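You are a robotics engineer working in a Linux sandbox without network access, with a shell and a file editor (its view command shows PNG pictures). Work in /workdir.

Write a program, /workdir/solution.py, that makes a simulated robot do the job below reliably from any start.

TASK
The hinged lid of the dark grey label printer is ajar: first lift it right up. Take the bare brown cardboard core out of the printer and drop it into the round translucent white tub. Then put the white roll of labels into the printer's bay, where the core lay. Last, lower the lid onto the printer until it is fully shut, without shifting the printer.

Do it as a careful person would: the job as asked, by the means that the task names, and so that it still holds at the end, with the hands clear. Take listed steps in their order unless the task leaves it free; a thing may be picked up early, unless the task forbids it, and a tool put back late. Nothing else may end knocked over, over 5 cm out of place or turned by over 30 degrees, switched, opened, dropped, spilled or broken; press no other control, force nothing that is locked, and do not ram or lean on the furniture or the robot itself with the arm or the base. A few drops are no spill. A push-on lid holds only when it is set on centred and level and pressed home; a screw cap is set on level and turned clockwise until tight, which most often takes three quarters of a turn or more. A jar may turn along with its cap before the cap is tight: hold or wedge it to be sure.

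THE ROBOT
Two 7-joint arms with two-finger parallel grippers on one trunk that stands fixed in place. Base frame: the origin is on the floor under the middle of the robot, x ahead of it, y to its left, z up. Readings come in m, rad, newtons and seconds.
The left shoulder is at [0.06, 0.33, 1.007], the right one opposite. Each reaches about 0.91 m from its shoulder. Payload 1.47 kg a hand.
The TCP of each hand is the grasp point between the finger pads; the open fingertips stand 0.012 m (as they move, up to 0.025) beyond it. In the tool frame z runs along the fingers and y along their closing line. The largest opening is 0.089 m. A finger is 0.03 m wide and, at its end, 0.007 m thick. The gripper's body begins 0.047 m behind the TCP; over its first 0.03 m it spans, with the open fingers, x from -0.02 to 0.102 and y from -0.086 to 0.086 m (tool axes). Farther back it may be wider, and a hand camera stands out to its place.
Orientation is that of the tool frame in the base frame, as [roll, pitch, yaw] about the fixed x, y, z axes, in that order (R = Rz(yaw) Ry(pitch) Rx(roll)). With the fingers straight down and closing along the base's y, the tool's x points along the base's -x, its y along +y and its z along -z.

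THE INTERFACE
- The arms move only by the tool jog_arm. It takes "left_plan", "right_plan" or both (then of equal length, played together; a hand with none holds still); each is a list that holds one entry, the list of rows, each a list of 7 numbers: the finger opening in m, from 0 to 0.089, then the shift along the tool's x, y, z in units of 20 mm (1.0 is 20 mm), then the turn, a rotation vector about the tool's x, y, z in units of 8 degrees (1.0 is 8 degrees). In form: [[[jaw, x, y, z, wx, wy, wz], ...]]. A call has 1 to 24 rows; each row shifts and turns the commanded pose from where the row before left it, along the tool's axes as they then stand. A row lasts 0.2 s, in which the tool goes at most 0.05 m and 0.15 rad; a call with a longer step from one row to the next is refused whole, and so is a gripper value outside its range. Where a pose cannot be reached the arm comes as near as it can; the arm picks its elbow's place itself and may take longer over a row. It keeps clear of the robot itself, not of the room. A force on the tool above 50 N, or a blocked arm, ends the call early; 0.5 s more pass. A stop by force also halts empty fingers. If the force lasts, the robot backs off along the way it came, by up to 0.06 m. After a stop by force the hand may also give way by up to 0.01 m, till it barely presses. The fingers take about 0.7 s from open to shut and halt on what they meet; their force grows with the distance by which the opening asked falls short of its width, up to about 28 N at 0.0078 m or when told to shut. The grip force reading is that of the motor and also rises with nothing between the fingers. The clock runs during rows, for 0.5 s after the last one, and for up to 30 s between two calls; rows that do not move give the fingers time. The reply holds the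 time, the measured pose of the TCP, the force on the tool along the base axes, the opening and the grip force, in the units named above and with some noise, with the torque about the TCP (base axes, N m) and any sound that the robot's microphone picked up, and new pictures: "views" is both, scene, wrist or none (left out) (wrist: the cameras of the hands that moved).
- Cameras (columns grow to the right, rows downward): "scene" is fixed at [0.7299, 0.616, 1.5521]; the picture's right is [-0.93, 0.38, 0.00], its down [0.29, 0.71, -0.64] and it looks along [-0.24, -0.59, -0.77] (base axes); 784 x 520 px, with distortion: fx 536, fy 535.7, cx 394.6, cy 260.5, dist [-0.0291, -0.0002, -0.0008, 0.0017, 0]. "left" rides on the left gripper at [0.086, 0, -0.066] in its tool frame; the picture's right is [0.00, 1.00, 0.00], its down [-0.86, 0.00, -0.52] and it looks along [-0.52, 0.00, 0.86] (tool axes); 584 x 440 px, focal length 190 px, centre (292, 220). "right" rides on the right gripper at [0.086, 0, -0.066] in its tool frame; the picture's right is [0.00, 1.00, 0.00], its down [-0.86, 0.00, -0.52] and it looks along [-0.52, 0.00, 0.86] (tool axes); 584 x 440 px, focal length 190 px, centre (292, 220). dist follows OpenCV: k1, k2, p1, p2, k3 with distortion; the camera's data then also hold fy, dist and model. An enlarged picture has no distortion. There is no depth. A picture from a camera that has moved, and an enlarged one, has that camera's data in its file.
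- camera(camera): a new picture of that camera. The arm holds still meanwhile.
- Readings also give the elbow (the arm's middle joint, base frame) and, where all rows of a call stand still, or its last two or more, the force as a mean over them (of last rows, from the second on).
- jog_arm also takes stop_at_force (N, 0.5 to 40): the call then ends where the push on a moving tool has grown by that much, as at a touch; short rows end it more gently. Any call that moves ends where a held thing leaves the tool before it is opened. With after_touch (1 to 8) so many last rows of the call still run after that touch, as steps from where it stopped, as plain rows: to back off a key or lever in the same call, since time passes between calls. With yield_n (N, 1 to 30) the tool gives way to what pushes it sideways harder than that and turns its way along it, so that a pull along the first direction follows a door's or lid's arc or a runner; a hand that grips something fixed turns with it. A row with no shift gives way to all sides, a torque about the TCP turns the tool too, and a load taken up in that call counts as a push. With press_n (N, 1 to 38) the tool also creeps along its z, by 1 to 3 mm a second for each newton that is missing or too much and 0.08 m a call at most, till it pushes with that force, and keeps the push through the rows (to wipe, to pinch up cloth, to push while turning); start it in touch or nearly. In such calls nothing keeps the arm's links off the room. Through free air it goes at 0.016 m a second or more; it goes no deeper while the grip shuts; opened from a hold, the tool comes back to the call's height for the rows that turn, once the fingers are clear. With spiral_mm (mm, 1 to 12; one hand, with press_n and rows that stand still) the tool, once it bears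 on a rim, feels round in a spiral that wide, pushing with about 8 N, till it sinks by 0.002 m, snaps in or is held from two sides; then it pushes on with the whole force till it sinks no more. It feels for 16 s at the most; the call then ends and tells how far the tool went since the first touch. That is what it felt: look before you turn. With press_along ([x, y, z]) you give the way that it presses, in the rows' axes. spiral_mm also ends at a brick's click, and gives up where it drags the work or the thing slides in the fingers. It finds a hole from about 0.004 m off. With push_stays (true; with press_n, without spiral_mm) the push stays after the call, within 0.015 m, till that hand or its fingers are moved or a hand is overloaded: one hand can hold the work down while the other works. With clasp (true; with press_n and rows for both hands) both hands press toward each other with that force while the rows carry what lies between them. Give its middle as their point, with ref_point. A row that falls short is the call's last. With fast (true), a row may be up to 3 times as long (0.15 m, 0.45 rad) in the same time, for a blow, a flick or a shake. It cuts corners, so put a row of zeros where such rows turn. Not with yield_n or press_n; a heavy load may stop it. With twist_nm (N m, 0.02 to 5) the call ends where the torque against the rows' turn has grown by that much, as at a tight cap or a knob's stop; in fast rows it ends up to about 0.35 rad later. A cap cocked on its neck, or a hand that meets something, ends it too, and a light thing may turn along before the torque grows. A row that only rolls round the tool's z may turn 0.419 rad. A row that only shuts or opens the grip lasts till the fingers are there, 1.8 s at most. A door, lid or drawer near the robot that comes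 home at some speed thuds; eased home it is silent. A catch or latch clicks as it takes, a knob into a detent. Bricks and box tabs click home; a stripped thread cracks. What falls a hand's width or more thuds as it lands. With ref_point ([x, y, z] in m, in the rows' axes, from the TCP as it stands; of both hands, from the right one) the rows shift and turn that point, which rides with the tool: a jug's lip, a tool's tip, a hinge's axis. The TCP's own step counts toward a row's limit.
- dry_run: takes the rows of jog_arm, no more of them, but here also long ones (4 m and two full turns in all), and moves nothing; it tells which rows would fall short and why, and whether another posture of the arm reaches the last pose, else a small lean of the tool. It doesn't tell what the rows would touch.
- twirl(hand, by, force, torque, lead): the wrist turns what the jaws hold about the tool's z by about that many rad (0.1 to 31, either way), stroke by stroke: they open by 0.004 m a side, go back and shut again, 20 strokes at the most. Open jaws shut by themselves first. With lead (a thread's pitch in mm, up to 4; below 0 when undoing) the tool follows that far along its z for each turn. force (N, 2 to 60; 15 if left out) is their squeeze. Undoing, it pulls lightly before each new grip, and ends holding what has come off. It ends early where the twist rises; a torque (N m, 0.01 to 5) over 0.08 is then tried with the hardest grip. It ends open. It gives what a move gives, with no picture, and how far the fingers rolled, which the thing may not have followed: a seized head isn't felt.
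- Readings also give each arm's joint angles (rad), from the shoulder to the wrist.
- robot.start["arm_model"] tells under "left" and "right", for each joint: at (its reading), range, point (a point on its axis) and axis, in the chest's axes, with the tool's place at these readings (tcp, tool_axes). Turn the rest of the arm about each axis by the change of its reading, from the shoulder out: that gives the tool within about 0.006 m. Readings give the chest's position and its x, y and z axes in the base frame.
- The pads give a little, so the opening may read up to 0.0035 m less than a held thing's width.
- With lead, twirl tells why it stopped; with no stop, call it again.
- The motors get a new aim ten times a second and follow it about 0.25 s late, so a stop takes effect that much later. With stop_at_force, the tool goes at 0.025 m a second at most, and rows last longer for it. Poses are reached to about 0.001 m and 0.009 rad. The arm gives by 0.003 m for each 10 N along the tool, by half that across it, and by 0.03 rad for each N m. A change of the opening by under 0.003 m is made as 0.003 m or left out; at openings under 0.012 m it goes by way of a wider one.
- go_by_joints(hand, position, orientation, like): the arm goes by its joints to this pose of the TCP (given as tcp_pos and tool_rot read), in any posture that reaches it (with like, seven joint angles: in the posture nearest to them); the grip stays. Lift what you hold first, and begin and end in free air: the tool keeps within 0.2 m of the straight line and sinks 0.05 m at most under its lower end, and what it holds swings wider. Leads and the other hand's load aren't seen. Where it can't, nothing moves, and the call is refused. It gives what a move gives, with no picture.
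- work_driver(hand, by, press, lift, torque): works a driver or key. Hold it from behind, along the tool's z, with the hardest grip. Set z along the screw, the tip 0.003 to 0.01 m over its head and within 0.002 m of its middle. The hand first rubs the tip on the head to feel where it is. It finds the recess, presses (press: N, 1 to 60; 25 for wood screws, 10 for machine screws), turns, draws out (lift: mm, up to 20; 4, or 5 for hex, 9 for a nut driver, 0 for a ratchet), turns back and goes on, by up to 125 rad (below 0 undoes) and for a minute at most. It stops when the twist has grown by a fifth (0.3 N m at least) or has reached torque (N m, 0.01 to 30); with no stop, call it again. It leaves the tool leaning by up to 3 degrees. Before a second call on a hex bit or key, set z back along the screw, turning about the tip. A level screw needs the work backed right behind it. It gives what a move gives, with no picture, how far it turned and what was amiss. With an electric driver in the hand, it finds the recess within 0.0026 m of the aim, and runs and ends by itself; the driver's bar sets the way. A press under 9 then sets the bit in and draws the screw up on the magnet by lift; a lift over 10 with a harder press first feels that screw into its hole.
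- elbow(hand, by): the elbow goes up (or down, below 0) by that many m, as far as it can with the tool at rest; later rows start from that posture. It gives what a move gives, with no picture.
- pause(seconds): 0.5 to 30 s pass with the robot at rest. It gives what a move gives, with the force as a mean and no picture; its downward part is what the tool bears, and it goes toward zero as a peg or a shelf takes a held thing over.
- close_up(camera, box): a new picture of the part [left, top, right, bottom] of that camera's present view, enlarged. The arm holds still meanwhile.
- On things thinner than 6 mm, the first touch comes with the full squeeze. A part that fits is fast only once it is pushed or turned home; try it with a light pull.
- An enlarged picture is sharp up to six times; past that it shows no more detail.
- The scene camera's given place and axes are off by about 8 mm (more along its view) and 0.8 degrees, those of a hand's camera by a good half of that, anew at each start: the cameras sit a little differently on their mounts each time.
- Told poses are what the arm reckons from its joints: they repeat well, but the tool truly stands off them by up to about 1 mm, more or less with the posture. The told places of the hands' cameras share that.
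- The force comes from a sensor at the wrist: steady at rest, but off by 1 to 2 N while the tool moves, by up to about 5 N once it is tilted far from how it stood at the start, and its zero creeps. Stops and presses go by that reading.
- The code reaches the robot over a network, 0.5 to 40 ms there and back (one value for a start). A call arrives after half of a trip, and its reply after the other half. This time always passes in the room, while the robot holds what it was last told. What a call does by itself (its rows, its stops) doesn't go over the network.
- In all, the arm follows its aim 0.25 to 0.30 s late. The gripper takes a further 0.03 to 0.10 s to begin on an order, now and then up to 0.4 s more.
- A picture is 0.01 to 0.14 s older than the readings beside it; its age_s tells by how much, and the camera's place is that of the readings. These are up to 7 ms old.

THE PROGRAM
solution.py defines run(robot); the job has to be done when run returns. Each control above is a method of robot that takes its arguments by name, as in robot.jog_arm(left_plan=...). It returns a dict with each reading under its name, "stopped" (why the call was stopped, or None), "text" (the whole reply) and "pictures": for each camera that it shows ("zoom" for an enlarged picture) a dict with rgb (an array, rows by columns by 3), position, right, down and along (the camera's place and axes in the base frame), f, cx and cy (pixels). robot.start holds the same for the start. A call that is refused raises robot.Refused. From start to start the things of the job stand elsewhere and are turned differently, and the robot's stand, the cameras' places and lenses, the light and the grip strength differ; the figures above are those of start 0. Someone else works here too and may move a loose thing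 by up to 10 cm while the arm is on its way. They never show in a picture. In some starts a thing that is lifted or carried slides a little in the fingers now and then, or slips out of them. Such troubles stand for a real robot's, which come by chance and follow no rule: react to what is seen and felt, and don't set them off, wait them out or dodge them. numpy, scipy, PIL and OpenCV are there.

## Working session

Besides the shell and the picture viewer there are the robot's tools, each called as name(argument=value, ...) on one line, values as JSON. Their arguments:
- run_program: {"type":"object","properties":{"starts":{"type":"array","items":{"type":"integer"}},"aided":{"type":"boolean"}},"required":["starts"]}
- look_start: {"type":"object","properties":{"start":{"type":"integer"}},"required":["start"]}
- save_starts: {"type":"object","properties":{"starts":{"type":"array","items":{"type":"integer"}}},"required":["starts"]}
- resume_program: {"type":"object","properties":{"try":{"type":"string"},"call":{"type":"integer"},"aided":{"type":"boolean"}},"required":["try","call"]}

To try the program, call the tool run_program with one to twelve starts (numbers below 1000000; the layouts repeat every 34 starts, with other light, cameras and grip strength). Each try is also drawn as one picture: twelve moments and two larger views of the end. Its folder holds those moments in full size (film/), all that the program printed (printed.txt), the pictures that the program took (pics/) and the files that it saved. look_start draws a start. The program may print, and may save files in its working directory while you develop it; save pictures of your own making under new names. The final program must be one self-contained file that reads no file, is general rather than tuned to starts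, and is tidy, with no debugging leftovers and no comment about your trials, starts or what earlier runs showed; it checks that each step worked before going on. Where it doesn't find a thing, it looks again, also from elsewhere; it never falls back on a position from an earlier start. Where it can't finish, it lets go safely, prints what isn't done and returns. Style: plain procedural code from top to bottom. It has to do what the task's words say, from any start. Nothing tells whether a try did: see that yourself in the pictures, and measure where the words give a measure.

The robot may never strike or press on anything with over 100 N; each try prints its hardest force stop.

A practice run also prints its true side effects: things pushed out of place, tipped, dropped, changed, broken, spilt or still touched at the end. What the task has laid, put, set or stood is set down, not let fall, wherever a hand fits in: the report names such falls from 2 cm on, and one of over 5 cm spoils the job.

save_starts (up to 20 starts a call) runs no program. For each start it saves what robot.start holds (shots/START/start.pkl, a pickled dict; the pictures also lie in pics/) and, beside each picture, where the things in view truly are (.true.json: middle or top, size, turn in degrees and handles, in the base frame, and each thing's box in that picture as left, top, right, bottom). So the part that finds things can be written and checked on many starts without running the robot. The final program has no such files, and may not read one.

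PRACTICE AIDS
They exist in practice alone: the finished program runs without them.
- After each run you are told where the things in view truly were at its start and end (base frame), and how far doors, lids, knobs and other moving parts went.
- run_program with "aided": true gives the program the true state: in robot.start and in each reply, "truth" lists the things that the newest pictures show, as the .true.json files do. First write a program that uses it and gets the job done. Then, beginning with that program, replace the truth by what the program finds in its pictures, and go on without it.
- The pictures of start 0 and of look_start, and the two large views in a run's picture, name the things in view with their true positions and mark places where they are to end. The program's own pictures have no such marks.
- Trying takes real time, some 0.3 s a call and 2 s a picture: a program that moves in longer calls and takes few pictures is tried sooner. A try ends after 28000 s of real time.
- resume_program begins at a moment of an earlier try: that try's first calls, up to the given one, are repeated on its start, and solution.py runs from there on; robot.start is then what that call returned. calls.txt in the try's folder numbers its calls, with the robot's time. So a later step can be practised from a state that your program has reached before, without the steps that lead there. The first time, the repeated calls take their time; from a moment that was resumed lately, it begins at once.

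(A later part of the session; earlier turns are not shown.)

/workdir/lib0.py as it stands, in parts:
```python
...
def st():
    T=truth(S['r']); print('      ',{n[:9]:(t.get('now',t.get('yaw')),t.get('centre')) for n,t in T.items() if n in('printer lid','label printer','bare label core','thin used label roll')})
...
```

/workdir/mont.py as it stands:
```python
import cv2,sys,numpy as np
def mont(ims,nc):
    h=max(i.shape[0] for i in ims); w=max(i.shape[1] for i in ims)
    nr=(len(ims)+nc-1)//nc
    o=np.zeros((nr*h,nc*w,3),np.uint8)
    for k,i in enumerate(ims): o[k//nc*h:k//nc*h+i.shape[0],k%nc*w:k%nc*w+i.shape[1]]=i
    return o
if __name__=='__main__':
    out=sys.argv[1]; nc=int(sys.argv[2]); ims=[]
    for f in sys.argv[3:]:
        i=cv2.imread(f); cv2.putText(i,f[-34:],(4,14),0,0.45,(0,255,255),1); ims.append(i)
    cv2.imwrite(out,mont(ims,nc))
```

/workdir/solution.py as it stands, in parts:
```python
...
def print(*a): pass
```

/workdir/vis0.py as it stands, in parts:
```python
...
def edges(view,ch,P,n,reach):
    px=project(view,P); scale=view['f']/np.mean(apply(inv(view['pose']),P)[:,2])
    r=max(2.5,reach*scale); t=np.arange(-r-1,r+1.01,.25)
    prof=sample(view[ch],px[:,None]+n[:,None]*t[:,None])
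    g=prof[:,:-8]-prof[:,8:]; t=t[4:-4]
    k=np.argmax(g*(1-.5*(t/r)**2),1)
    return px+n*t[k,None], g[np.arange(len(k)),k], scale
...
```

View /workdir/v/a.png

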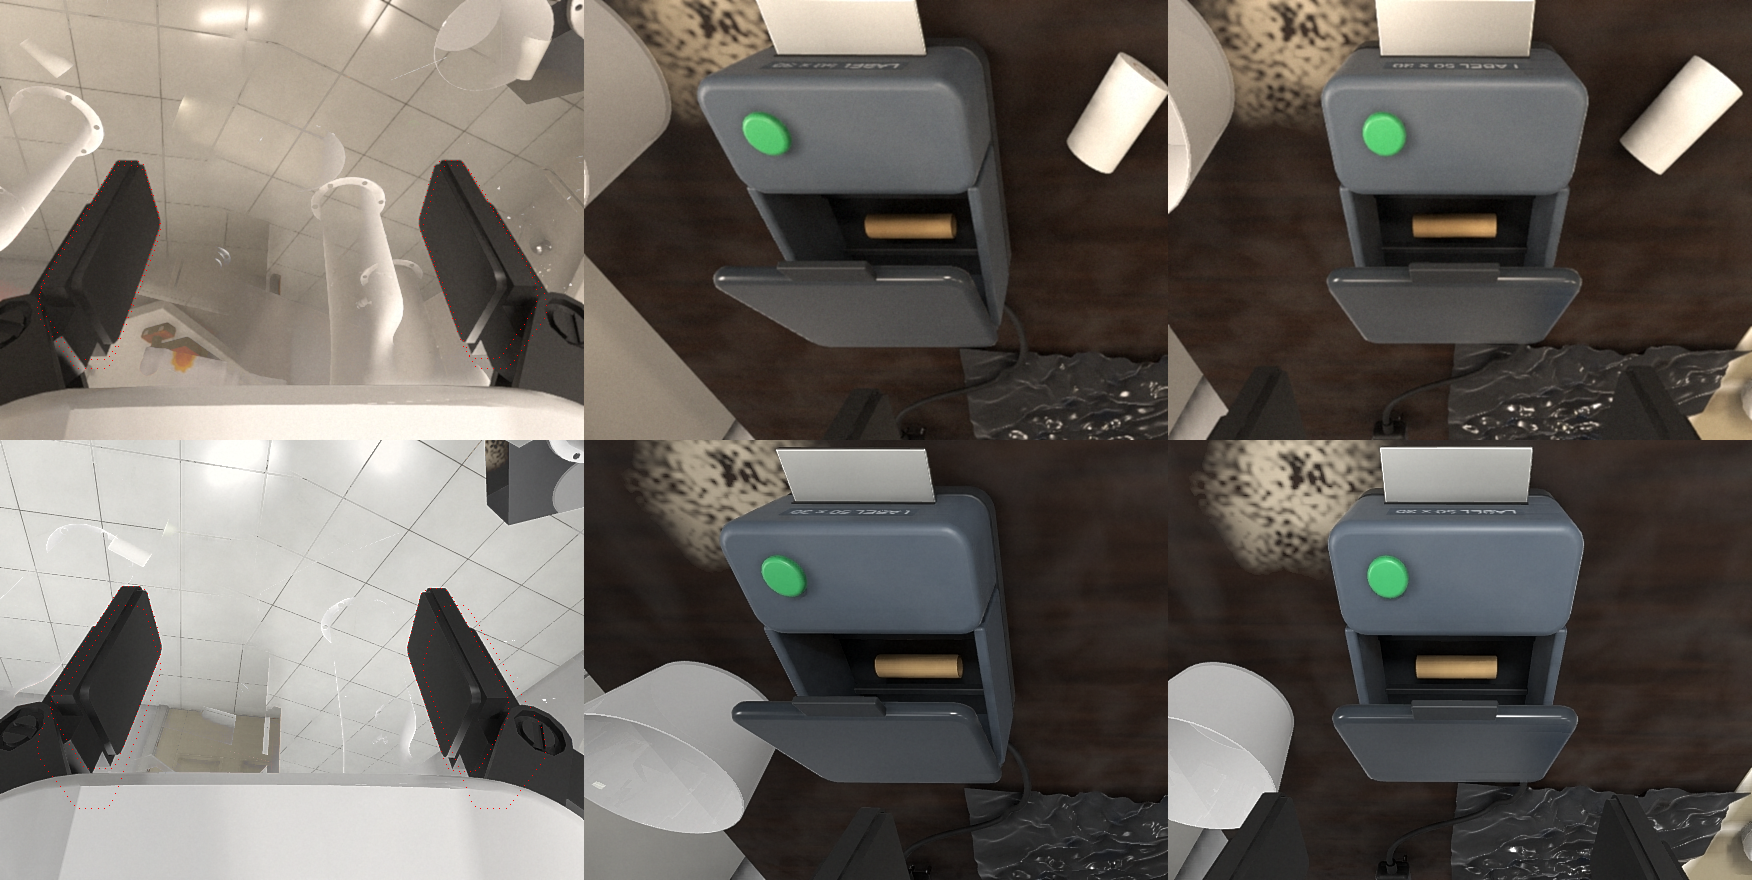

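```bash
cd /workdir; mkdir -p src; cat > src/1_head.py <<'E'
"""Change the label roll of a printer: lid up, core into the tub, roll into the bay, lid shut.

Poses are 4 x 4 matrices in the base frame; lengths are in m, angles in degrees.
Things are found by laying the outlines of their known shapes onto the pictures.
"""
import itertools

import cv2
import numpy as np
from numpy.linalg import inv, norm
from scipy.ndimage import map_coordinates
from scipy.spatial.transform import Rotation

X, Y, UP = np.eye(3)


class Trouble(Exception):
    """A step did not work out."""


# ---------------------------------------------------------------- geometry

def unit(vector):
    return np.asarray(vector, float) / norm(vector)


def pose(position=(0, 0, 0), turn=(0, 0, 0)):
    """The pose with this position and rotation vector."""
    matrix = np.eye(4)
    matrix[:3, :3] = Rotation.from_rotvec(turn, degrees=True).as_matrix()
    matrix[:3, 3] = position
    return matrix


def frame(position, y, z):
    """The pose with this z axis and its y axis as near as can be to y."""
    z = unit(z)
    y = unit(y - z * np.dot(y, z))
    matrix = np.eye(4)
    matrix[:3] = np.column_stack([np.cross(y, z), y, z, position])
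    return matrix


def turn_of(matrix):
    return Rotation.from_matrix(matrix[:3, :3]).as_rotvec(degrees=True)


def moved(matrix, shift=(0, 0, 0), turn=(0, 0, 0)):
    """The pose shifted, and turned about its own origin, along the base's axes."""
    return pose(matrix[:3, 3] + shift, turn) @ pose(-matrix[:3, 3]) @ matrix


def apply(matrix, points):
    return np.asarray(points, float) @ matrix[:3, :3].T + matrix[:3, 3]


def grid(xs, ys, zs):
    return np.stack(np.meshgrid(xs, ys, zs), -1).reshape(-1, 3).astype(float)


def ring(radius, z, x=0.0, y=0.0, count=48):
    angles = np.arange(count) * 2 * np.pi / count
    return np.column_stack([x + radius * np.cos(angles), y + radius * np.sin(angles), np.full(count, z)])


def slab(xs, ys, zs, radius):
    """The corner points of a box whose upright edges are rounded."""
    corners = grid([xs[0] + radius, xs[1] - radius], [ys[0] + radius, ys[1] - radius], zs)
    return np.vstack([ring(radius, z, x, y, 16) for x, y, z in corners])


E
cat > src/2_shapes.py <<'E'
# ---------------------------------------------------------------- shapes
# A shape is a list of convex parts: (the colour by which it stands out, its corner points).

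# The printer's origin is on the table under the middle of its bay; x runs along the hinge, y to the front.
BAY_FLOOR = 0.020
BAY_HALF = np.array([0.052, 0.047])
PRINTER_TOP = 0.075
HINGE = np.array([0.0, -0.051, 0.074])
KEY = np.array([-0.030, 0.077, 0.077])
LID_OPEN = 105.0
PRINTER = [
    ("green", np.vstack([ring(0.009, z, *KEY[:2]) for z in (0.075, 0.078)])),
    ("white", np.vstack([grid([-0.034, 0.034], 0.101, 0.045), grid([-0.034, 0.034], 0.121, 0.041)])),
    ("slate", np.vstack([grid([-0.056, 0.056], [-0.051, 0.050], [0.020, 0.073]),
                         slab([-0.056, 0.056], [0.047, 0.099], [0.020, 0.071], 0.012),
                         slab([-0.052, 0.052], [0.051, 0.095], PRINTER_TOP, 0.008)])),
]
LID = [("slate", slab([-0.056, 0.056], [0.0, 0.098], [0.002, 0.006], 0.010))]

# The core and the roll have their origin in the middle and z along their axis; the tub's is under its foot.
LENGTH = 0.052
RADIUS = {"core": 0.0075, "roll": 0.016, "tub": 0.056}
TUB_FOOT, TUB_HEIGHT = 0.045, 0.075
SHAPE = {
    "core": [("brown", np.vstack([ring(RADIUS["core"], z) for z in (-LENGTH / 2, LENGTH / 2)]))],
    "roll": [("white", np.vstack([ring(RADIUS["roll"], z) for z in (-LENGTH / 2, LENGTH / 2)]))],
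    "tub": [("white", np.vstack([ring(TUB_FOOT, 0.0), ring(RADIUS["tub"], TUB_HEIGHT)]))],
}

# In the tool's frame: the hand camera as drawn, and the open fingers, each a plate with its pad.
WIDE = 0.089
CAMERA = frame([0.0865, 0.0, -0.066], [-0.856, 0.0, -0.517], [-0.517, 0.0, 0.856])
FINGER = np.vstack([slab([-0.016, 0.016], [-0.030, 0.012], [0.0459, 0.0509], 0.005),
                    slab([-0.015, 0.015], [-0.030, 0.011], [0.0444, 0.0459], 0.004)])[:, [0, 2, 1]]
FINGERS = [("dark", FINGER), ("dark", FINGER * [1, -1, 1])]


E
cat > src/3_vision.py <<'E'
# ---------------------------------------------------------------- outlines in pictures

def white_balance(rgb):
    """The gains that make the bright surfaces of a picture grey."""
    pixels = rgb.reshape(-1, 3).astype(float)
    pixels = pixels[pixels.max(1) < 250]
    bright = pixels[pixels.sum(1) >= np.percentile(pixels.sum(1), 70)]
    return np.median(bright.mean(1, keepdims=True) / (bright + 0.01), axis=0)


def make_view(picture, camera, gains):
    """A picture with its camera's pose and a map of each colour."""
    rgb = cv2.GaussianBlur((picture["rgb"] * gains / 255).astype(np.float32), (0, 0), 0.7)
    red, green, blue = rgb.transpose(2, 0, 1)
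    return {"pose": camera, "f": picture["f"], "centre": np.array([picture["cx"], picture["cy"]]) - 0.5,
            "bend": picture.get("dist", [0.0])[0], "size": np.array(red.shape[::-1]),
            "white": 1.5 * rgb.min(2) - 0.5 * rgb.max(2), "dark": -rgb.mean(2),
            "green": 1.5 * (green - np.maximum(red, blue)), "slate": 2.5 * blue - 2.0 * red,
            "brown": 1.5 * (red - blue)}


def depth(view, points):
    return (points - view["pose"][:3, 3]) @ view["pose"][:3, 2]


def project(view, points):
    local = apply(inv(view["pose"]), points)
    flat = local[..., :2] / np.maximum(local[..., 2:], 0.001)
    flat *= 1 + view["bend"] * np.minimum((flat ** 2).sum(-1, keepdims=True), 2)
    return flat * view["f"] + view["centre"]


def back_project(view, pixel, heights):
    """The points at these heights that show at a pixel."""
    flat = (pixel - view["centre"]) / view["f"]
    ray = view["pose"][:3, :3] @ [*(flat / (1 + view["bend"] * (flat @ flat))), 1.0]
    return view["pose"][:3, 3] + np.outer((np.asarray(heights) - view["pose"][2, 3]) / ray[2], ray)


def sample(image, pixels):
    return map_coordinates(image, [pixels[..., 1], pixels[..., 0]], order=1, mode="nearest")


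def outline(view, corners, count=64):
    """Points in space evenly along the outline of a convex part, and their outward normals in the picture."""
    pixels = project(view, corners)
    hull = cv2.convexHull(pixels.astype(np.float32), returnPoints=False)[:, 0]
    hull = np.append(hull, hull[0])
    sides = np.diff(pixels[hull], axis=0)
    lengths = norm(sides, axis=1) + 1e-9
    starts = np.cumsum(lengths) - lengths
    spots = (np.arange(count) + 0.5) / count * lengths.sum()
    side = np.searchsorted(starts, spots) - 1
    share = ((spots - starts[side]) / lengths[side])[:, None]
    points = corners[hull[side]] * (1 - share) + corners[hull[side + 1]] * share
    return points, (sides[:, ::-1] * [1, -1] / lengths[:, None])[side]


def contrast(views, shape, place, shifts, gap):
    """For each shift of the shape: how well it stands out along its outline, up to 1."""
    scores = []
    for view, (colour, corners) in itertools.product(views, shape):
        points, normals = outline(view, apply(place, corners), 32)
        across = normals * max(1.0, gap * view["f"] / max(depth(view, points).mean(), 0.02))
        pixels = project(view, points + shifts[:, None])
        step = sample(view[colour], pixels - across) - sample(view[colour], pixels + across)
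        scores.append(np.tanh(step / 0.25).mean(1))
    return np.mean(scores, axis=0)


def nearest_edges(view, colour, points, normals, reach):
    """How many pixels out from each outline point the colour falls off, and how clearly (0 to 1)."""
    steps = np.arange(-reach - 1, reach + 1.01, 0.25)
    profile = sample(view[colour], project(view, points)[:, None] + normals[:, None] * steps[:, None])
    fall, steps = profile[:, :-8] - profile[:, 8:], steps[4:-4]
    best = np.argmax(fall * (1 - 0.5 * (steps / reach) ** 2), axis=1)
    return steps[best], np.clip(fall[np.arange(len(best)), best] / 0.06 - 0.4, 0, 1)


def fit(views, shape, guess, spread, finest=0.0012, usable=None):
    """Draw a shape onto the edges in the pictures: its pose, and the share of its outline that lies on edges.

    spread tells how far the guess may be off: along x, y, z and about them.
    usable picks the outline points that count, by their place in the shape.
    """
    spread, change = np.asarray(spread, float), np.zeros(6)
    for reach in np.maximum([0.006, 0.004, 0.003, 0.002, 0.0, 0.0], finest):
        place = moved(guess, *(change * spread).reshape(2, 3))
        nudges = [moved(place, *step.reshape(2, 3)) @ inv(place) for step in np.diag(spread) * 0.01]
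        slopes, offsets, weights = [], [], []
        for view, (colour, corners) in itertools.product(views, shape):
            points, normals = outline(view, apply(place, corners))
            span = max(2.0, reach * view["f"] / max(depth(view, points).mean(), 0.02))
            offset, weight = nearest_edges(view, colour, points, normals, span)
            flow = np.array([project(view, apply(nudge, points)) for nudge in nudges]) - project(view, points)
            keep = usable(apply(inv(place), points)) if usable else slice(None)
            slopes.append((flow * normals).sum(2).T[keep] * 100 * 3 / span)
            offsets.append(offset[keep] * 3 / span)
            weights.append(weight[keep])
        slopes, offsets, weights = map(np.concatenate, (slopes, offsets, weights))
        step, trust = np.zeros(6), weights
        for _ in range(6):
            weighted = slopes.T * trust
            step = np.linalg.solve(weighted @ slopes + np.eye(6), weighted @ offsets - change)
            trust = weights / (1 + (offsets - slopes @ step) ** 2) ** 2
        change += step
    return moved(guess, *(change * spread).reshape(2, 3)), np.mean(weights * (abs(offsets - slopes @ step) < 2))


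def fit_camera(view):
    """Where a hand's camera truly sits in the tool's frame, from a view of the open fingers."""
    steps = np.arange(-0.014, 0.0141, 0.002)
    shifts = grid(steps, steps, steps)
    guess = pose(shifts[np.argmax(contrast([view], FINGERS, np.eye(4), shifts, 0.0015))])
    fingers, share = fit([view], FINGERS, guess, [0.01] * 3 + [0.3] * 3, 0.001,
                         usable=lambda points: points[:, 2] > 0.6 * points[:, 0] - 0.010)
    return inv(fingers) @ CAMERA if share > 0.8 else None


E
cat > dev.py <<'E'
import glob,pickle,json,time
from mont import mont
for f in sorted(glob.glob('/workdir/src/*.py')): exec(compile(open(f).read(),f,'exec'))
np.set_printoptions(precision=2,suppress=True,linewidth=170)
def load(d,n): return pickle.load(open(f'{d}/{n}.pkl','rb'))
RUNS=['runs/006_start1']+sorted(glob.glob('runs/007_*'),key=lambda s:int(s.split('start')[1]))
U_=unit([1,1,0]); V_=np.cross(UP,U_)
def true_printer(T):
    c=np.array(T['printer lid']['pivot'])+V_*.051; ref=np.array([0.6817,0.0539,0.75]); d=c-ref
    return frame(ref+U_*np.round(d@U_/.05)*.05+V_*np.round(d@V_/.05)*.05,V_,UP)
def tr(d): return {t['name']:t for t in load(d,'start')['truth']}
def shot_truth(s):
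    return {t['name']:t for c in ['left','right','scene'] for t in json.load(open(f'shots/{s}/pics/000_{c}.true.json'))['things']}
def dview(pic,gains,tcp=None,mount=CAMERA):
    cam=frame(pic['position'],pic['down'],pic['along'])
    if tcp is not None:
        tool=cam@inv(CAMERA); tool[:3,3]=tcp; cam=tool@mount
    return dict(make_view(pic,cam,gains),rgb=pic['rgb'])
def dcalib(d,h):
    D=[load(d,f'f{h[0]}{i}')['pic'] for i in range(4)]
    return fit_camera(make_view(dict(D[0],rgb=np.max([x['rgb'] for x in D],0)),CAMERA,1.0))
def dviews(d,names):
    m=dcalib(d,'left'); g=white_balance(load(d,'start')['pictures']['left']['rgb'])
    return [dview(D['pic'],g,D['read']['left_tcp_pos'],m) for D in [load(d,n) for n in names]]
def draw(view,items,k=1):
    im=np.ascontiguousarray(view['rgb'][...,::-1]).copy()
    if k!=1: im=cv2.resize(im,None,fx=k,fy=k,interpolation=cv2.INTER_CUBIC)
    for parts,T in items:
      for ch,V in parts:
        P,n=outline(view,apply(T,V),90)
        for p in (project(view,P)+.5)*k-.5: cv2.circle(im,(int(round(p[0])),int(round(p[1]))),0 if k==1 else 1,(0,0,255),-1)
    return im
def perr(T,T0):
    E=inv(T0)@T; return np.r_[E[:3,3]*1000,turn_of(E)]
E
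cat > t2.py <<'E'
from dev import *
for d in RUNS:
    print(d,*[perr(dcalib(d,h),CAMERA) for h in('left','right')])
ims=[];E=[]
for d in RUNS:
    vs=dviews(d,['c0','c1']); T0=true_printer(tr(d))
    T,q=fit(vs,PRINTER,T0,[.01]*3+[0,0,3]); E.append([*perr(T,T0),q])
    if d==RUNS[5]: ims=[draw(v,[(PRINTER,T0),(LID,T0@pose(HINGE,X*24.6))],2)[:760,200:920] for v in vs]
E=np.array(E);print(E,E.mean(0),E.std(0),sep='\n')
cv2.imwrite('v/a.png',mont(ims,2))
E
python3 t2.py
```

```text
runs/006_start1 [-2.71  0.25 -2.66  0.06  0.02 -0.19] [ 2.66 -2.47  7.32 -0.01 -0.06 -0.22]
runs/007_start3 [ 0.09  1.99 -0.87  0.01  0.02  0.1 ] [-2.5   3.08  6.81  0.06  0.01  0.04]
runs/007_start5 [ 3.53 -1.78  1.93 -0.01  0.08 -0.03] [ 2.19  1.37 -2.02 -0.01 -0.13 -0.36]
runs/007_start7 [ 1.55  6.16 -4.31  0.03 -0.06 -0.36] [ 1.08 -2.3   8.25  0.04  0.04 -0.02]
runs/007_start8 [-4.75  1.85 -1.04 -0.03 -0.1  -0.22] [ 3.13  1.06  2.39 -0.02  0.    0.08]
runs/007_start10 [ 2.59  3.99 -7.71 -0.01 -0.05 -0.3 ] [-1.57  2.02  4.44 -0.04 -0.14 -0.37]
runs/007_start12 [-4.57  1.78 -8.94  0.    0.02 -0.23] [ 3.1   2.27 -7.2   0.05  0.01  0.02]
runs/007_start16 [-3.34 -2.45 -1.55 -0.04  0.15  0.47] [-4.07  4.43 -8.1   0.04 -0.03  0.33]
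runs/007_start19 [ 0.55  1.05 -1.39 -0.05  0.12  0.04] [-1.86 -1.32  4.78 -0.    0.02  0.27]
[[-0.83 -1.79 -0.1   0.    0.   -0.74  0.77]
 [-1.81 -2.08 -2.4   0.    0.   -0.06  0.7 ]
 [-1.55 -0.78 -0.31  0.    0.   -0.81  0.76]
 [ 0.01 -1.56  0.12  0.    0.   -0.62  0.64]
 [-0.44 -0.56 -0.66  0.    0.   -0.06  0.66]
 [ 0.1  -0.97 -0.85  0.    0.   -0.13  0.78]
 [-0.56 -1.41 -0.52  0.    0.   -0.66  0.78]
 [-0.27 -0.73 -0.72  0.    0.   -0.23  0.76]
 [-1.85  0.75 -0.55  0.    0.   -0.72  0.66]]
[-0.8  -1.01 -0.67  0.    0.   -0.45  0.72]
[0.72 0.79 0.68 0.   0.   0.3  0.05]
```

View /workdir/v/a.png

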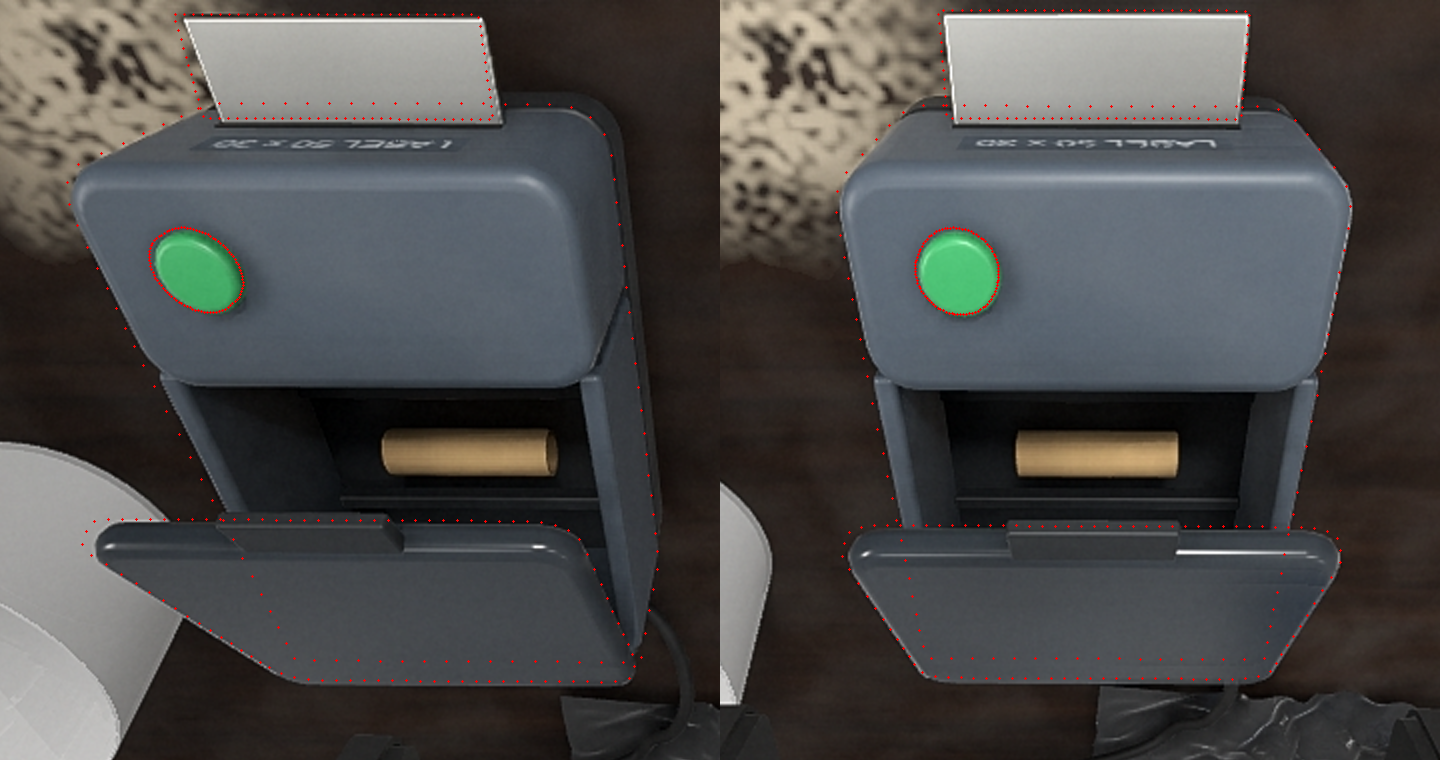

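```bash
cd /workdir; cat > t3.py <<'E'
from dev import *
from scipy.optimize import least_squares
P0=dict(kx=-30,ky=77,kr=9,kz=78,lw=34,ly0=98,lz0=45,ly1=121,lz1=41,w=56,yb=-51,wz=71,bz=20,yf=99,fz=71,fr=12,dw=56,d0=-3,d1=96,dz0=2,dz1=6,dr=10)
def shapes(p):
    p={k:v/1000 for k,v in p.items()}; globals().update({'_'+k:v for k,v in p.items()})
    return [("green", np.vstack([ring(_kr, z, _kx,_ky) for z in (0.075, _kz)])),
    ("white", np.vstack([grid([-_lw, _lw], _ly0, _lz0), grid([-_lw,_lw], _ly1,_lz1)])),
    ("slate", np.vstack([grid([-_w,_w], [_yb, 0.050], [_bz, _wz]), slab([-_w,_w], [0.047, _yf], [_bz,_fz], _fr), slab([-_w+.004, _w-.004], [0.051,_yf-.004], .075, _fr-.004)])),
    ("brown",apply(pose([0,0,.0275],Y*90),SHAPE['core'][0][1])),
    ("slate", apply(pose(HINGE,X*24.6),slab([-_dw,_dw],[_d0,_d1],[_dz0,_dz1],_dr)))]
groups=[(dviews(d,['c0','c1']),true_printer(tr(d)),5) for d in RUNS]
T00=true_printer(shot_truth(0)); st=pickle.load(open('shots/0/start.pkl','rb'))['pictures']
m0=CAMERA@pose([.0042,.0004,.0017],[-.27,.27,-.2])
D=[load('runs/004_start0',f'c{i}') for i in range(7)]
groups.append(([dview(x['pic'],white_balance(st['left']['rgb']),x['read']['left_tcp_pos'],m0) for x in D],T00,4))
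def dist(view,V,e):
    px=project(view,V); h=cv2.convexHull(px.astype('f4'),returnPoints=False)[:,0]; a=px[h]; s=np.roll(a,-1,0)-a; n=s[:,::-1]*[1,-1]/norm(s,axis=1)[:,None]
    return (e@n.T-(a*n).sum(1)).max(1)/view['f']*depth(view,V).mean()*1000
x=np.r_[list(P0.values()),np.zeros(4*len(groups))].astype(float); x0=x.copy(); N=len(P0)
G=lambda x,i: groups[i][1]@pose(x[N+4*i:N+4*i+3]/1000,UP*x[N+4*i+3])
for reach in (7,4,3):
    S=shapes(dict(zip(P0,x))); obs=[]
    for i,(vs,T,k) in enumerate(groups):
        for v in vs:
            for j in range(k):
                P,n=outline(v,apply(G(x,i),S[j][1]),80); o,w=nearest_edges(v,S[j][0],P,n,reach); obs.append((i,v,j,(project(v,P)+n*o[:,None])[w>.5]))
    def res(x):
        S=shapes(dict(zip(P0,x))); return np.concatenate([dist(v,apply(G(x,i),S[j][1]),e) for i,v,j,e in obs]+[(x-x0)*.03])
    o=least_squares(res,x,loss='cauchy',f_scale=.3,diff_step=None,max_nfev=12); x=o.x
    print({k:round(float(a),1) for k,a in zip(P0,x)},np.median(abs(o.fun)))
E=x[N:].reshape(-1,4); print(E,E.mean(0),E.std(0))
S=shapes(dict(zip(P0,x)))
cv2.imwrite('v/a.png',mont([draw(groups[-1][0][i],[(S[:4],G(x,len(groups)-1))],1.4) for i in (1,4)],2))
E
time python3 t3.py
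```

```text
{'kx': -30.1, 'ky': 77.3, 'kr': 8.9, 'kz': 77.6, 'lw': 34.0, 'ly0': 99.4, 'lz0': 38.9, 'ly1': 120.9, 'lz1': 38.9, 'w': 55.8, 'yb': -50.0, 'wz': 71.4, 'bz': 20.7, 'yf': 98.8, 'fz': 71.6, 'fr': 11.0, 'dw': 55.1, 'd0': 1.0, 'd1': 96.6, 'dz0': 1.3, 'dz1': 7.8, 'dr': 9.5} 0.20356638317309372
{'kx': -30.1, 'ky': 77.3, 'kr': 8.9, 'kz': 77.5, 'lw': 34.0, 'ly0': 99.6, 'lz0': 39.4, 'ly1': 120.9, 'lz1': 38.8, 'w': 55.8, 'yb': -50.0, 'wz': 71.3, 'bz': 20.9, 'yf': 98.9, 'fz': 71.6, 'fr': 11.1, 'dw': 55.0, 'd0': 1.4, 'd1': 96.4, 'dz0': 1.3, 'dz1': 7.9, 'dr': 9.4} 0.17509218137428123
{'kx': -30.1, 'ky': 77.3, 'kr': 8.9, 'kz': 77.5, 'lw': 34.0, 'ly0': 99.6, 'lz0': 39.4, 'ly1': 120.9, 'lz1': 38.8, 'w': 55.8, 'yb': -49.9, 'wz': 71.3, 'bz': 20.9, 'yf': 98.9, 'fz': 71.6, 'fr': 11.1, 'dw': 55.0, 'd0': 1.4, 'd1': 96.5, 'dz0': 1.4, 'dz1': 7.9, 'dr': 9.1} 0.15584280178079335
[[-0.36 -1.67  0.67 -0.36]
 [-1.27 -1.86 -0.86 -0.  ]
 [-0.87 -0.59  0.23 -0.33]
 [ 0.79 -1.24  0.71 -0.08]
 [ 0.21 -0.22 -0.25  0.34]
 [ 0.55 -0.84 -0.37  0.11]
 [-0.04 -1.33  0.18 -0.28]
 [ 0.47 -0.4  -0.03  0.23]
 [-1.    1.07 -0.56  0.03]
 [-0.09 -1.05  1.59  0.05]] [-0.16 -0.81  0.13 -0.03] [0.67 0.8  0.68 0.22]
real	0m27.355s
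user	0m32.132s
sys	0m0.356s
```

View /workdir/v/a.png

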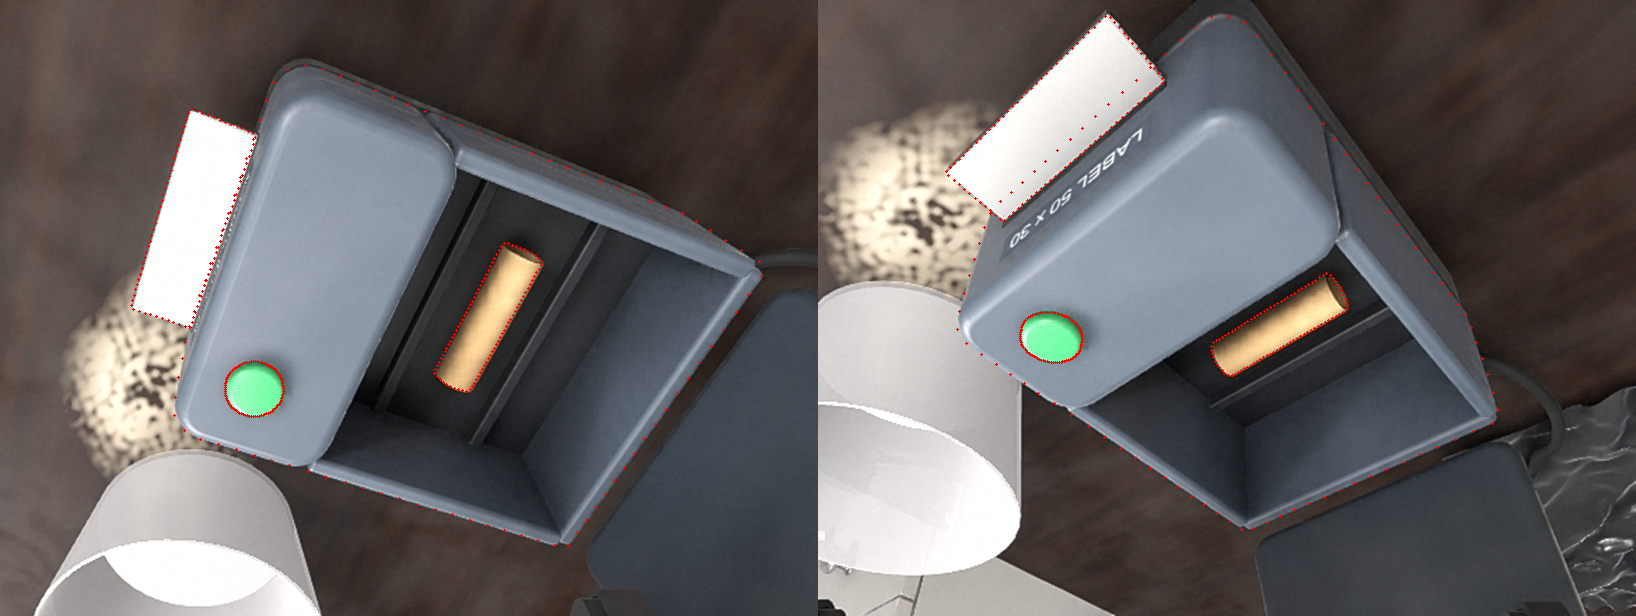

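```bash
cd /workdir; python3 - <<'E'
s=open('src/2_shapes.py').read()
a=s.index('PRINTER = ['); b=s.index('# The core and the roll')
s=s[:a]+'''PRINTER = [
    ("green", np.vstack([ring(0.009, z, *KEY[:2]) for z in (PRINTER_TOP, 0.0775)])),
    ("white", grid([-0.034, 0.034], [0.0995, 0.121], 0.039)),
    ("slate", np.vstack([grid([-0.056, 0.056], [-0.050, 0.050], [0.021, 0.0713]),
                         slab([-0.056, 0.056], [0.047, 0.099], [0.021, 0.0715], 0.011),
                         slab([-0.052, 0.052], [0.051, 0.095], PRINTER_TOP, 0.007)])),
]
LID = [("slate", slab([-0.055, 0.055], [0.001, 0.0965], [0.001, 0.008], 0.009))]

'''+s[b:]
s=s.replace('[0.052, 0.047]','[0.050, 0.045]')
open('src/2_shapes.py','w').write(s)
E
cat > src/4_search.py <<'E'
# ---------------------------------------------------------------- searching the pictures

def peaks(image, count, radius):
    """The [column, row] of the highest positive local peaks of a map."""
    size = 2 * radius + 1
    rows, columns = np.nonzero((image >= cv2.dilate(image, np.ones((size, size), np.uint8))) & (image > 0.03))
    order = np.argsort(-image[rows, columns])[:count]
    return np.column_stack([columns, rows])[order]


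def search_printer(views, heights):
    """The printer's pose or None: it is tried round each green spot, at each turn and height."""
    trials = []
    for pixel in peaks(cv2.blur(views[0]["green"], (5, 5)), 5, 15):
        keys = back_project(views[0], pixel, heights + KEY[2])
        middle = keys[len(keys) // 2]
        for yaw in range(0, 360, 6):
            place = pose(middle, UP * yaw) @ pose(-KEY)
            scores = contrast(views, PRINTER, place, keys - middle, 0.004)
            trials.append((scores.max(), moved(place, keys[scores.argmax()] - middle)))
    trials.sort(key=lambda trial: -trial[0])
    fits = [fit(views, PRINTER, guess, [0.02, 0.02, 0.02, 0, 0, 5]) for _, guess in trials[:3]]
    printer, share = max(fits, key=lambda result: result[1], default=(None, 0))
    return printer if share > 0.5 else None


def search_lid(views, printer):
    """The angle at which the lid stands."""
    angles = np.arange(0.0, LID_OPEN + 3)
    scores = [contrast(views, LID, printer @ pose(HINGE, X * angle), np.zeros((1, 3)), 0.002) for angle in angles]
    return angles[np.argmax(scores)]


def support(printer, point):
    """How high over the table the surface under a point is."""
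    x, y, _ = apply(inv(printer), point)
    if abs(x) < BAY_HALF[0] and abs(y) < BAY_HALF[1]:
        return BAY_FLOOR
    return PRINTER_TOP if abs(x) < 0.056 and 0 < y < 0.099 else 0.0


def likely_spots(view, name, printer, around, radius):
    """Where, on the table or on the printer, a view shows patches of a thing's colour and size."""
    middle = TUB_HEIGHT / 2 if name == "tub" else RADIUS[name]
    steps = np.arange(-radius, radius, 0.003)
    points = grid(around[0] + steps, around[1] + steps, printer[2, 3] + middle).reshape(len(steps), -1, 3)
    pixels = project(view, points)
    inside = ((pixels > 0) & (pixels < view["size"])).all(2)
    plan = sample(view[SHAPE[name][0][0]], pixels)
    size = 2 * int(RADIUS[name] * 0.55 / 0.003) + 1
    solid = cv2.blur(cv2.erode(plan, np.ones((size, size), np.uint8)), (3, 3))
    patches = (solid - cv2.blur(plan, (3 * size + 12,) * 2)) * inside
    for column, row in peaks(patches, 5, size + 3):
        levels = [0.0] if name == "tub" else [0.0, BAY_FLOOR, PRINTER_TOP]
        for level, point in zip(levels, back_project(view, pixels[row, column], printer[2, 3] + middle + np.array(levels))):
            if support(printer, point) == level:
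                yield point - UP * middle * (name == "tub")


def search_thing(views, name, printer, around, radius):
    """The poses at which the core, the roll or the tub seems to be, with their scores, the best first."""
    shape, found = SHAPE[name], []
    steps = np.arange(-6, 7) * (0.005 if name == "tub" else 0.003)
    shifts = grid(steps, steps, 0)
    for spot in (spot for view in views for spot in likely_spots(view, name, printer, around, radius)):
        if name == "tub":
            places = [pose(spot)]
        else:
            places = [frame(spot, UP, axis) for axis in ring(1, 0, count=24)[:12]]
        scores = np.array([contrast(views, shape, place, shifts, 0.003) for place in places])
        turn, shift = np.unravel_index(scores.argmax(), scores.shape)
        place, share = fit(views, shape, moved(places[turn], shifts[shift]), [0.01, 0.01, 0.0003, 0, 0, 10])
        if all(norm(place[:3, 3] - other[:3, 3]) > 0.005 for _, other in found):
            found.append((share * contrast(views, shape, place, np.zeros((1, 3)), 0.003)[0], place))
    return sorted(found, key=lambda result: -result[0])


E
cat >> dev.py <<'E'
def fullviews(d):
    m=dcalib(d,'left'); g=white_balance(load(d,'start')['pictures']['left']['rgb']); o=[]
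    for f,n in zip(sorted(glob.glob(d+'/pics/*left.png'))[1:3],['c0','c1']):
        j=json.load(open(f[:-3]+'json')); j={k:np.array(v) if isinstance(v,list) else v for k,v in j.items()}; j['rgb']=cv2.imread(f)[...,::-1]
        o.append(dview(j,g,load(d,n)['read']['left_tcp_pos'],m))
    return o
NAMES={'core':'bare label core','roll':'thin used label roll','tub':'weighing tub'}
def terr(name,T,t):
    c=np.array(t['centre'])-UP*(.038 if name=='tub' else 0)
    return np.r_[(T[:3,3]-c)*1000,0 if name=='tub' else (np.degrees(np.arctan2(T[1,2],T[0,2]))-t['yaw']+90)%180-90].round(1)
E
cat > t4.py <<'E'
from dev import *
for s in range(20):
    pic=pickle.load(open(f'shots/{s}/start.pkl','rb'))['pictures']['scene']; T=shot_truth(s); v=dview(pic,white_balance(pic['rgb']))
    t0=time.time(); P=search_printer([v],np.arange(.55,.951,.01)); t1=time.time()
    if P is None: print(s,'none'); continue
    P0=true_printer(T); e=perr(P,P0)
    Q=search_printer([v],np.array([.75])); Q,q=fit([v],PRINTER,moved(Q,back_project(v,project(v,Q[:3,3]),[.75])[0]-Q[:3,3]),[.01,.01,0,0,0,3]); v['pose']=moved(v['pose'],P0[:3,3]-Q[:3,3])
    o=''
    for n in('tub','roll'):
        F=search_thing([v],n,P0,P0[:3,3],.5); o+=f' {n} {terr(n,F[0][1],T[NAMES[n]])} {np.array([f[0] for f in F[:2]])}'
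    print(s,e[[0,1,2,5]].round(0),round(q,2),o,round(t1-t0,1),round(time.time()-t1,1))
for d in RUNS:
    T=tr(d); P0=true_printer(T); vs=fullviews(d); P=search_printer(vs,np.arange(.67,.83,.005))
    o=''
    for n in NAMES:
        F=search_thing(vs,n,P,P[:3,3],.5); o+=f' {n} {terr(n,F[0][1],T[NAMES[n]])} {np.array([f[0] for f in F[:2]])}'
    print(d[-7:],perr(P,P0)[[0,1,2,5]].round(1),search_lid(vs,P),search_lid(vs[1:],P),o)
    o=''
    for n,f in(('roll','r0'),('tub','t0')):
        if glob.glob(f'{d}/{f}.pkl'):
            F=search_thing(dviews(d,[f]),n,P,T[NAMES[n]]['centre'],.17); o+=f' {n} {terr(n,F[0][1],T[NAMES[n]])} {np.array([f[0] for f in F[:2]])}'
    print('      close',o)
E
python3 t4.py
```

```text
0 [-6. 10. 14.  0.] 0.84  tub [-5.1 -2.1  0.   0. ] [0.45 0.06] roll [2.7 3.5 0.  0.4] [0.98 0.34] 0.2 0.2
1 [ 2. -7. -3.  0.] 0.82  tub [558.1 206.7  -0.    0. ] [0.08 0.08] roll [-0.5 -0.4  0.  -0.6] [0.97 0.26] 0.3 0.3
2 [-4.  3. -2. -0.] 0.81  tub [ 0.  -0.2  0.1  0. ] [0.82 0.1 ] roll [ 1.   0.7  0.  -0.5] [0.98 0.24] 0.1 0.2
3 [-10.   8. -19.   0.] 0.85  tub [609.2 187.9   0.    0. ] [0.19 0.07] roll [-2.6 -5.  -0.   0.4] [0.99 0.28] 0.3 0.3
4 [ 7.  2. -5.  1.] 0.76  tub [ 2.5  9.1 -0.   0. ] [0.8 0.1] roll [-2.4 -1.1  0.   0.1] [0.95 0.26] 0.3 0.3
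5 [17.  9. -9. -0.] 0.85  tub [-2.5  6.8  0.   0. ] [0.87 0.14] roll [ 0.6 -2.7 -0.  -0.6] [0.99 0.34] 0.2 0.3
6 [ 6. -1.  4. -0.] 0.84  tub [-0.8 -0.3  0.1  0. ] [0.84 0.11] roll [0.4 0.4 0.  0.4] [0.97 0.42] 0.2 0.2
7 [13.  3. 14. -0.] 0.82  tub [-1.7  1.9  0.   0. ] [0.5  0.12] roll [3.1 4.2 0.  0.1] [0.98 0.29] 0.2 0.2
8 [-12.  -1.   5.   1.] 0.84  tub [-0.7 -1.4  0.1  0. ] [0.72 0.07] roll [-0.1  1.2  0.  -0.2] [0.98 0.37] 0.3 0.3
9 [-11.  -4.   5.  -0.] 0.84  tub [-1.   1.6  0.1  0. ] [0.78 0.12] roll [ 2.3 -1.6  0.1 -0.3] [0.99 0.33] 0.1 0.2
10 [ -9.   2. -14.   1.] 0.86  tub [ 1.2  6.4 -0.   0. ] [0.56 0.12] roll [-3.2 -3.8 -0.  -0.6] [0.86 0.32] 0.3 0.3
11 [ 9. -2. -2. -0.] 0.84  tub [0.3 0.6 0.1 0. ] [0.84 0.06] roll [ 0.1 -0.6 -0.  -0.5] [0.97 0.37] 0.2 0.3
12 [ -6.  -2. -10.   1.] 0.82  tub [-12.5 -13.1  -0.    0. ] [0.11 0.04] roll [-2.9  0.3 -0.   0. ] [0.99 0.36] 0.2 0.3
13 [ 7. -2. -7.  1.] 0.85  tub [-299.8 -237.    -0.     0. ] [0.14 0.1 ] roll [-5.1 -1.9 -0.  -0.1] [0.98 0.26] 0.3 0.3
14 [-6.  6. -2.  0.] 0.79  tub [-2.   2.4  0.1  0. ] [0.77 0.06] roll [ 0.1  0.1 -0.  -0.4] [0.98 0.36] 0.1 0.2
15 [ 29. -16.  15.   2.] 0.75  tub [12.4 -4.5  0.   0. ] [0.36 0.06] roll [-4.8  3.7  0.   1.6] [0.99 0.35] 0.3 0.3
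16 [-18.  14.   3.   0.] 0.85  tub [-1.1 -0.9  0.1  0. ] [0.88 0.14] roll [ 0.2 -0.8  0.  -0.9] [0.99 0.27] 0.2 0.2
17 [-5. -9.  0.  0.] 0.79  tub [-162.3  262.9   -0.     0. ] [0.07 0.05] roll [-1.3  0.3  0.   0.4] [0.87 0.31] 0.3 0.3
18 [-4. 11. -2.  0.] 0.82  tub [-1.   2.3  0.   0. ] [0.67 0.07] roll [-2.2  0.8  0.   0.1] [0.96 0.37] 0.1 0.2
19 [ -7.   2. -12.  -0.] 0.82  tub [1.  2.5 0.1 0. ] [0.78 0.09] roll [-0.6 -1.3  0.  -0.1] [0.98 0.34] 0.2 0.2
_start1 [-0.6 -1.7  0.6 -0.4] 24.0 24.0  core [ 1.2 -3.1  1.1 -0.3] [0.72 0.17] roll [ 1.3 -2.9  0.3  0.5] [0.98 0.2 ] tub [-1.   0.2  1.1  0. ] [0.55 0.09]
      close 
_start3 [-2.  -2.  -2.2  0.2] 25.0 25.0  core [ 0.5 -3.9 -1.7  0.5] [0.65 0.26] roll [295.5 -96.1  -2.2  34.3] [0.4  0.29] tub [ 0.7 -2.  -2.1  0. ] [0.2  0.08]
      close  roll [ 2.4 -2.5 -2.1  0.1] [0.99 0.18] tub [ 2.1 -1.1 -2.1  0. ] [0.4]
_start5 [-0.7 -0.4  0.8 -0.2] 24.0 24.0  core [-0.6 -1.1  1.3 -0.3] [0.73 0.19] roll [-0.7 -1.9  0.9 -0.4] [0.99 0.28] tub [-3.8  1.8  1.1  0. ] [0.49 0.09]
      close  roll [-1.2 -0.8  0.9  0.9] [0.99 0.29]
_start7 [ 0.7 -1.1  1.  -0.1] 24.0 24.0  core [ 1.4 -0.7  1.5  0. ] [0.51 0.17] roll [ 225.2 -141.8    1.    54.5] [0.28 0.21] tub [ 595.5 -266.3    1.     0. ] [0.07 0.04]
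      close  roll [0.3 0.9 1.1 0.4] [0.94 0.21] tub [-0.   0.6  1.2  0. ] [0.76 0.02]
_start8 [ 0.2 -0.   0.5  0.3] 25.0 25.0  core [-0.5 -0.2  1.  -0.1] [0.71 0.21] roll [-0.6  0.3  0.8 -0.5] [0.83 0.29] tub [1.7 1.9 0.9 0. ] [0.34 0.09]
      close  roll [-0.8  1.1  0.6 -0.3] [0.98 0.26] tub [-1.7  1.8  0.7  0. ] [0.94]
start10 [ 0.5 -0.7 -0.2  0.1] 24.0 24.0  core [ 1.  -0.8  0.3  0.2] [0.79 0.22] roll [306.8 -87.8  -0.2  82.5] [0.4  0.27] tub [458.8 -99.2  -0.2   0. ] [0.12 0.06]
      close  roll [ 0.1  0.5 -0.1 -0.2] [0.99 0.19] tub [-0.6  1.4 -0.   0. ] [0.87 0.06]
start12 [-0.3 -1.2 -0.2 -0.4] 24.0 24.0  core [ 1.3 -2.2  0.4  0.3] [0.79 0.21] roll [ 1.2 -1.4  0.1  0.1] [0.99 0.32] tub [-1.  -0.5  0.2  0. ] [0.67 0.1 ]
      close  roll [ 0.8 -1.6 -0.1  0.2] [0.99 0.28] tub [0.4 0.3 0.  0. ] [0.97]
start16 [ 0.4 -0.4 -0.   0.2] 25.0 25.0  core [ 0.6 -0.8  0.5  0.1] [0.75 0.23] roll [ 459.4 -203.1   -0.    53.9] [0.16 0.16] tub [-0.6  0.   0.6  0. ] [0.47 0.11]
      close  roll [-0.2  0.7  0.1 -0.6] [0.99 0.2 ] tub [18.6 -3.9 -0.   0. ] [0.06]
start19 [-0.8  1.2  0.6 -0. ] 24.0 24.0  core [-2.7 -0.1  1.2 -0.6] [0.66 0.19] roll [-1.9 -0.5  0.8 -0.1] [0.98 0.27] tub [-1.7  2.4  1.2  0. ] [0.48 0.09]
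      close  roll [-2.5  0.5  0.8 -0.2] [0.98 0.25] tub [-3.3  1.4  0.9  0. ] [0.97]
```

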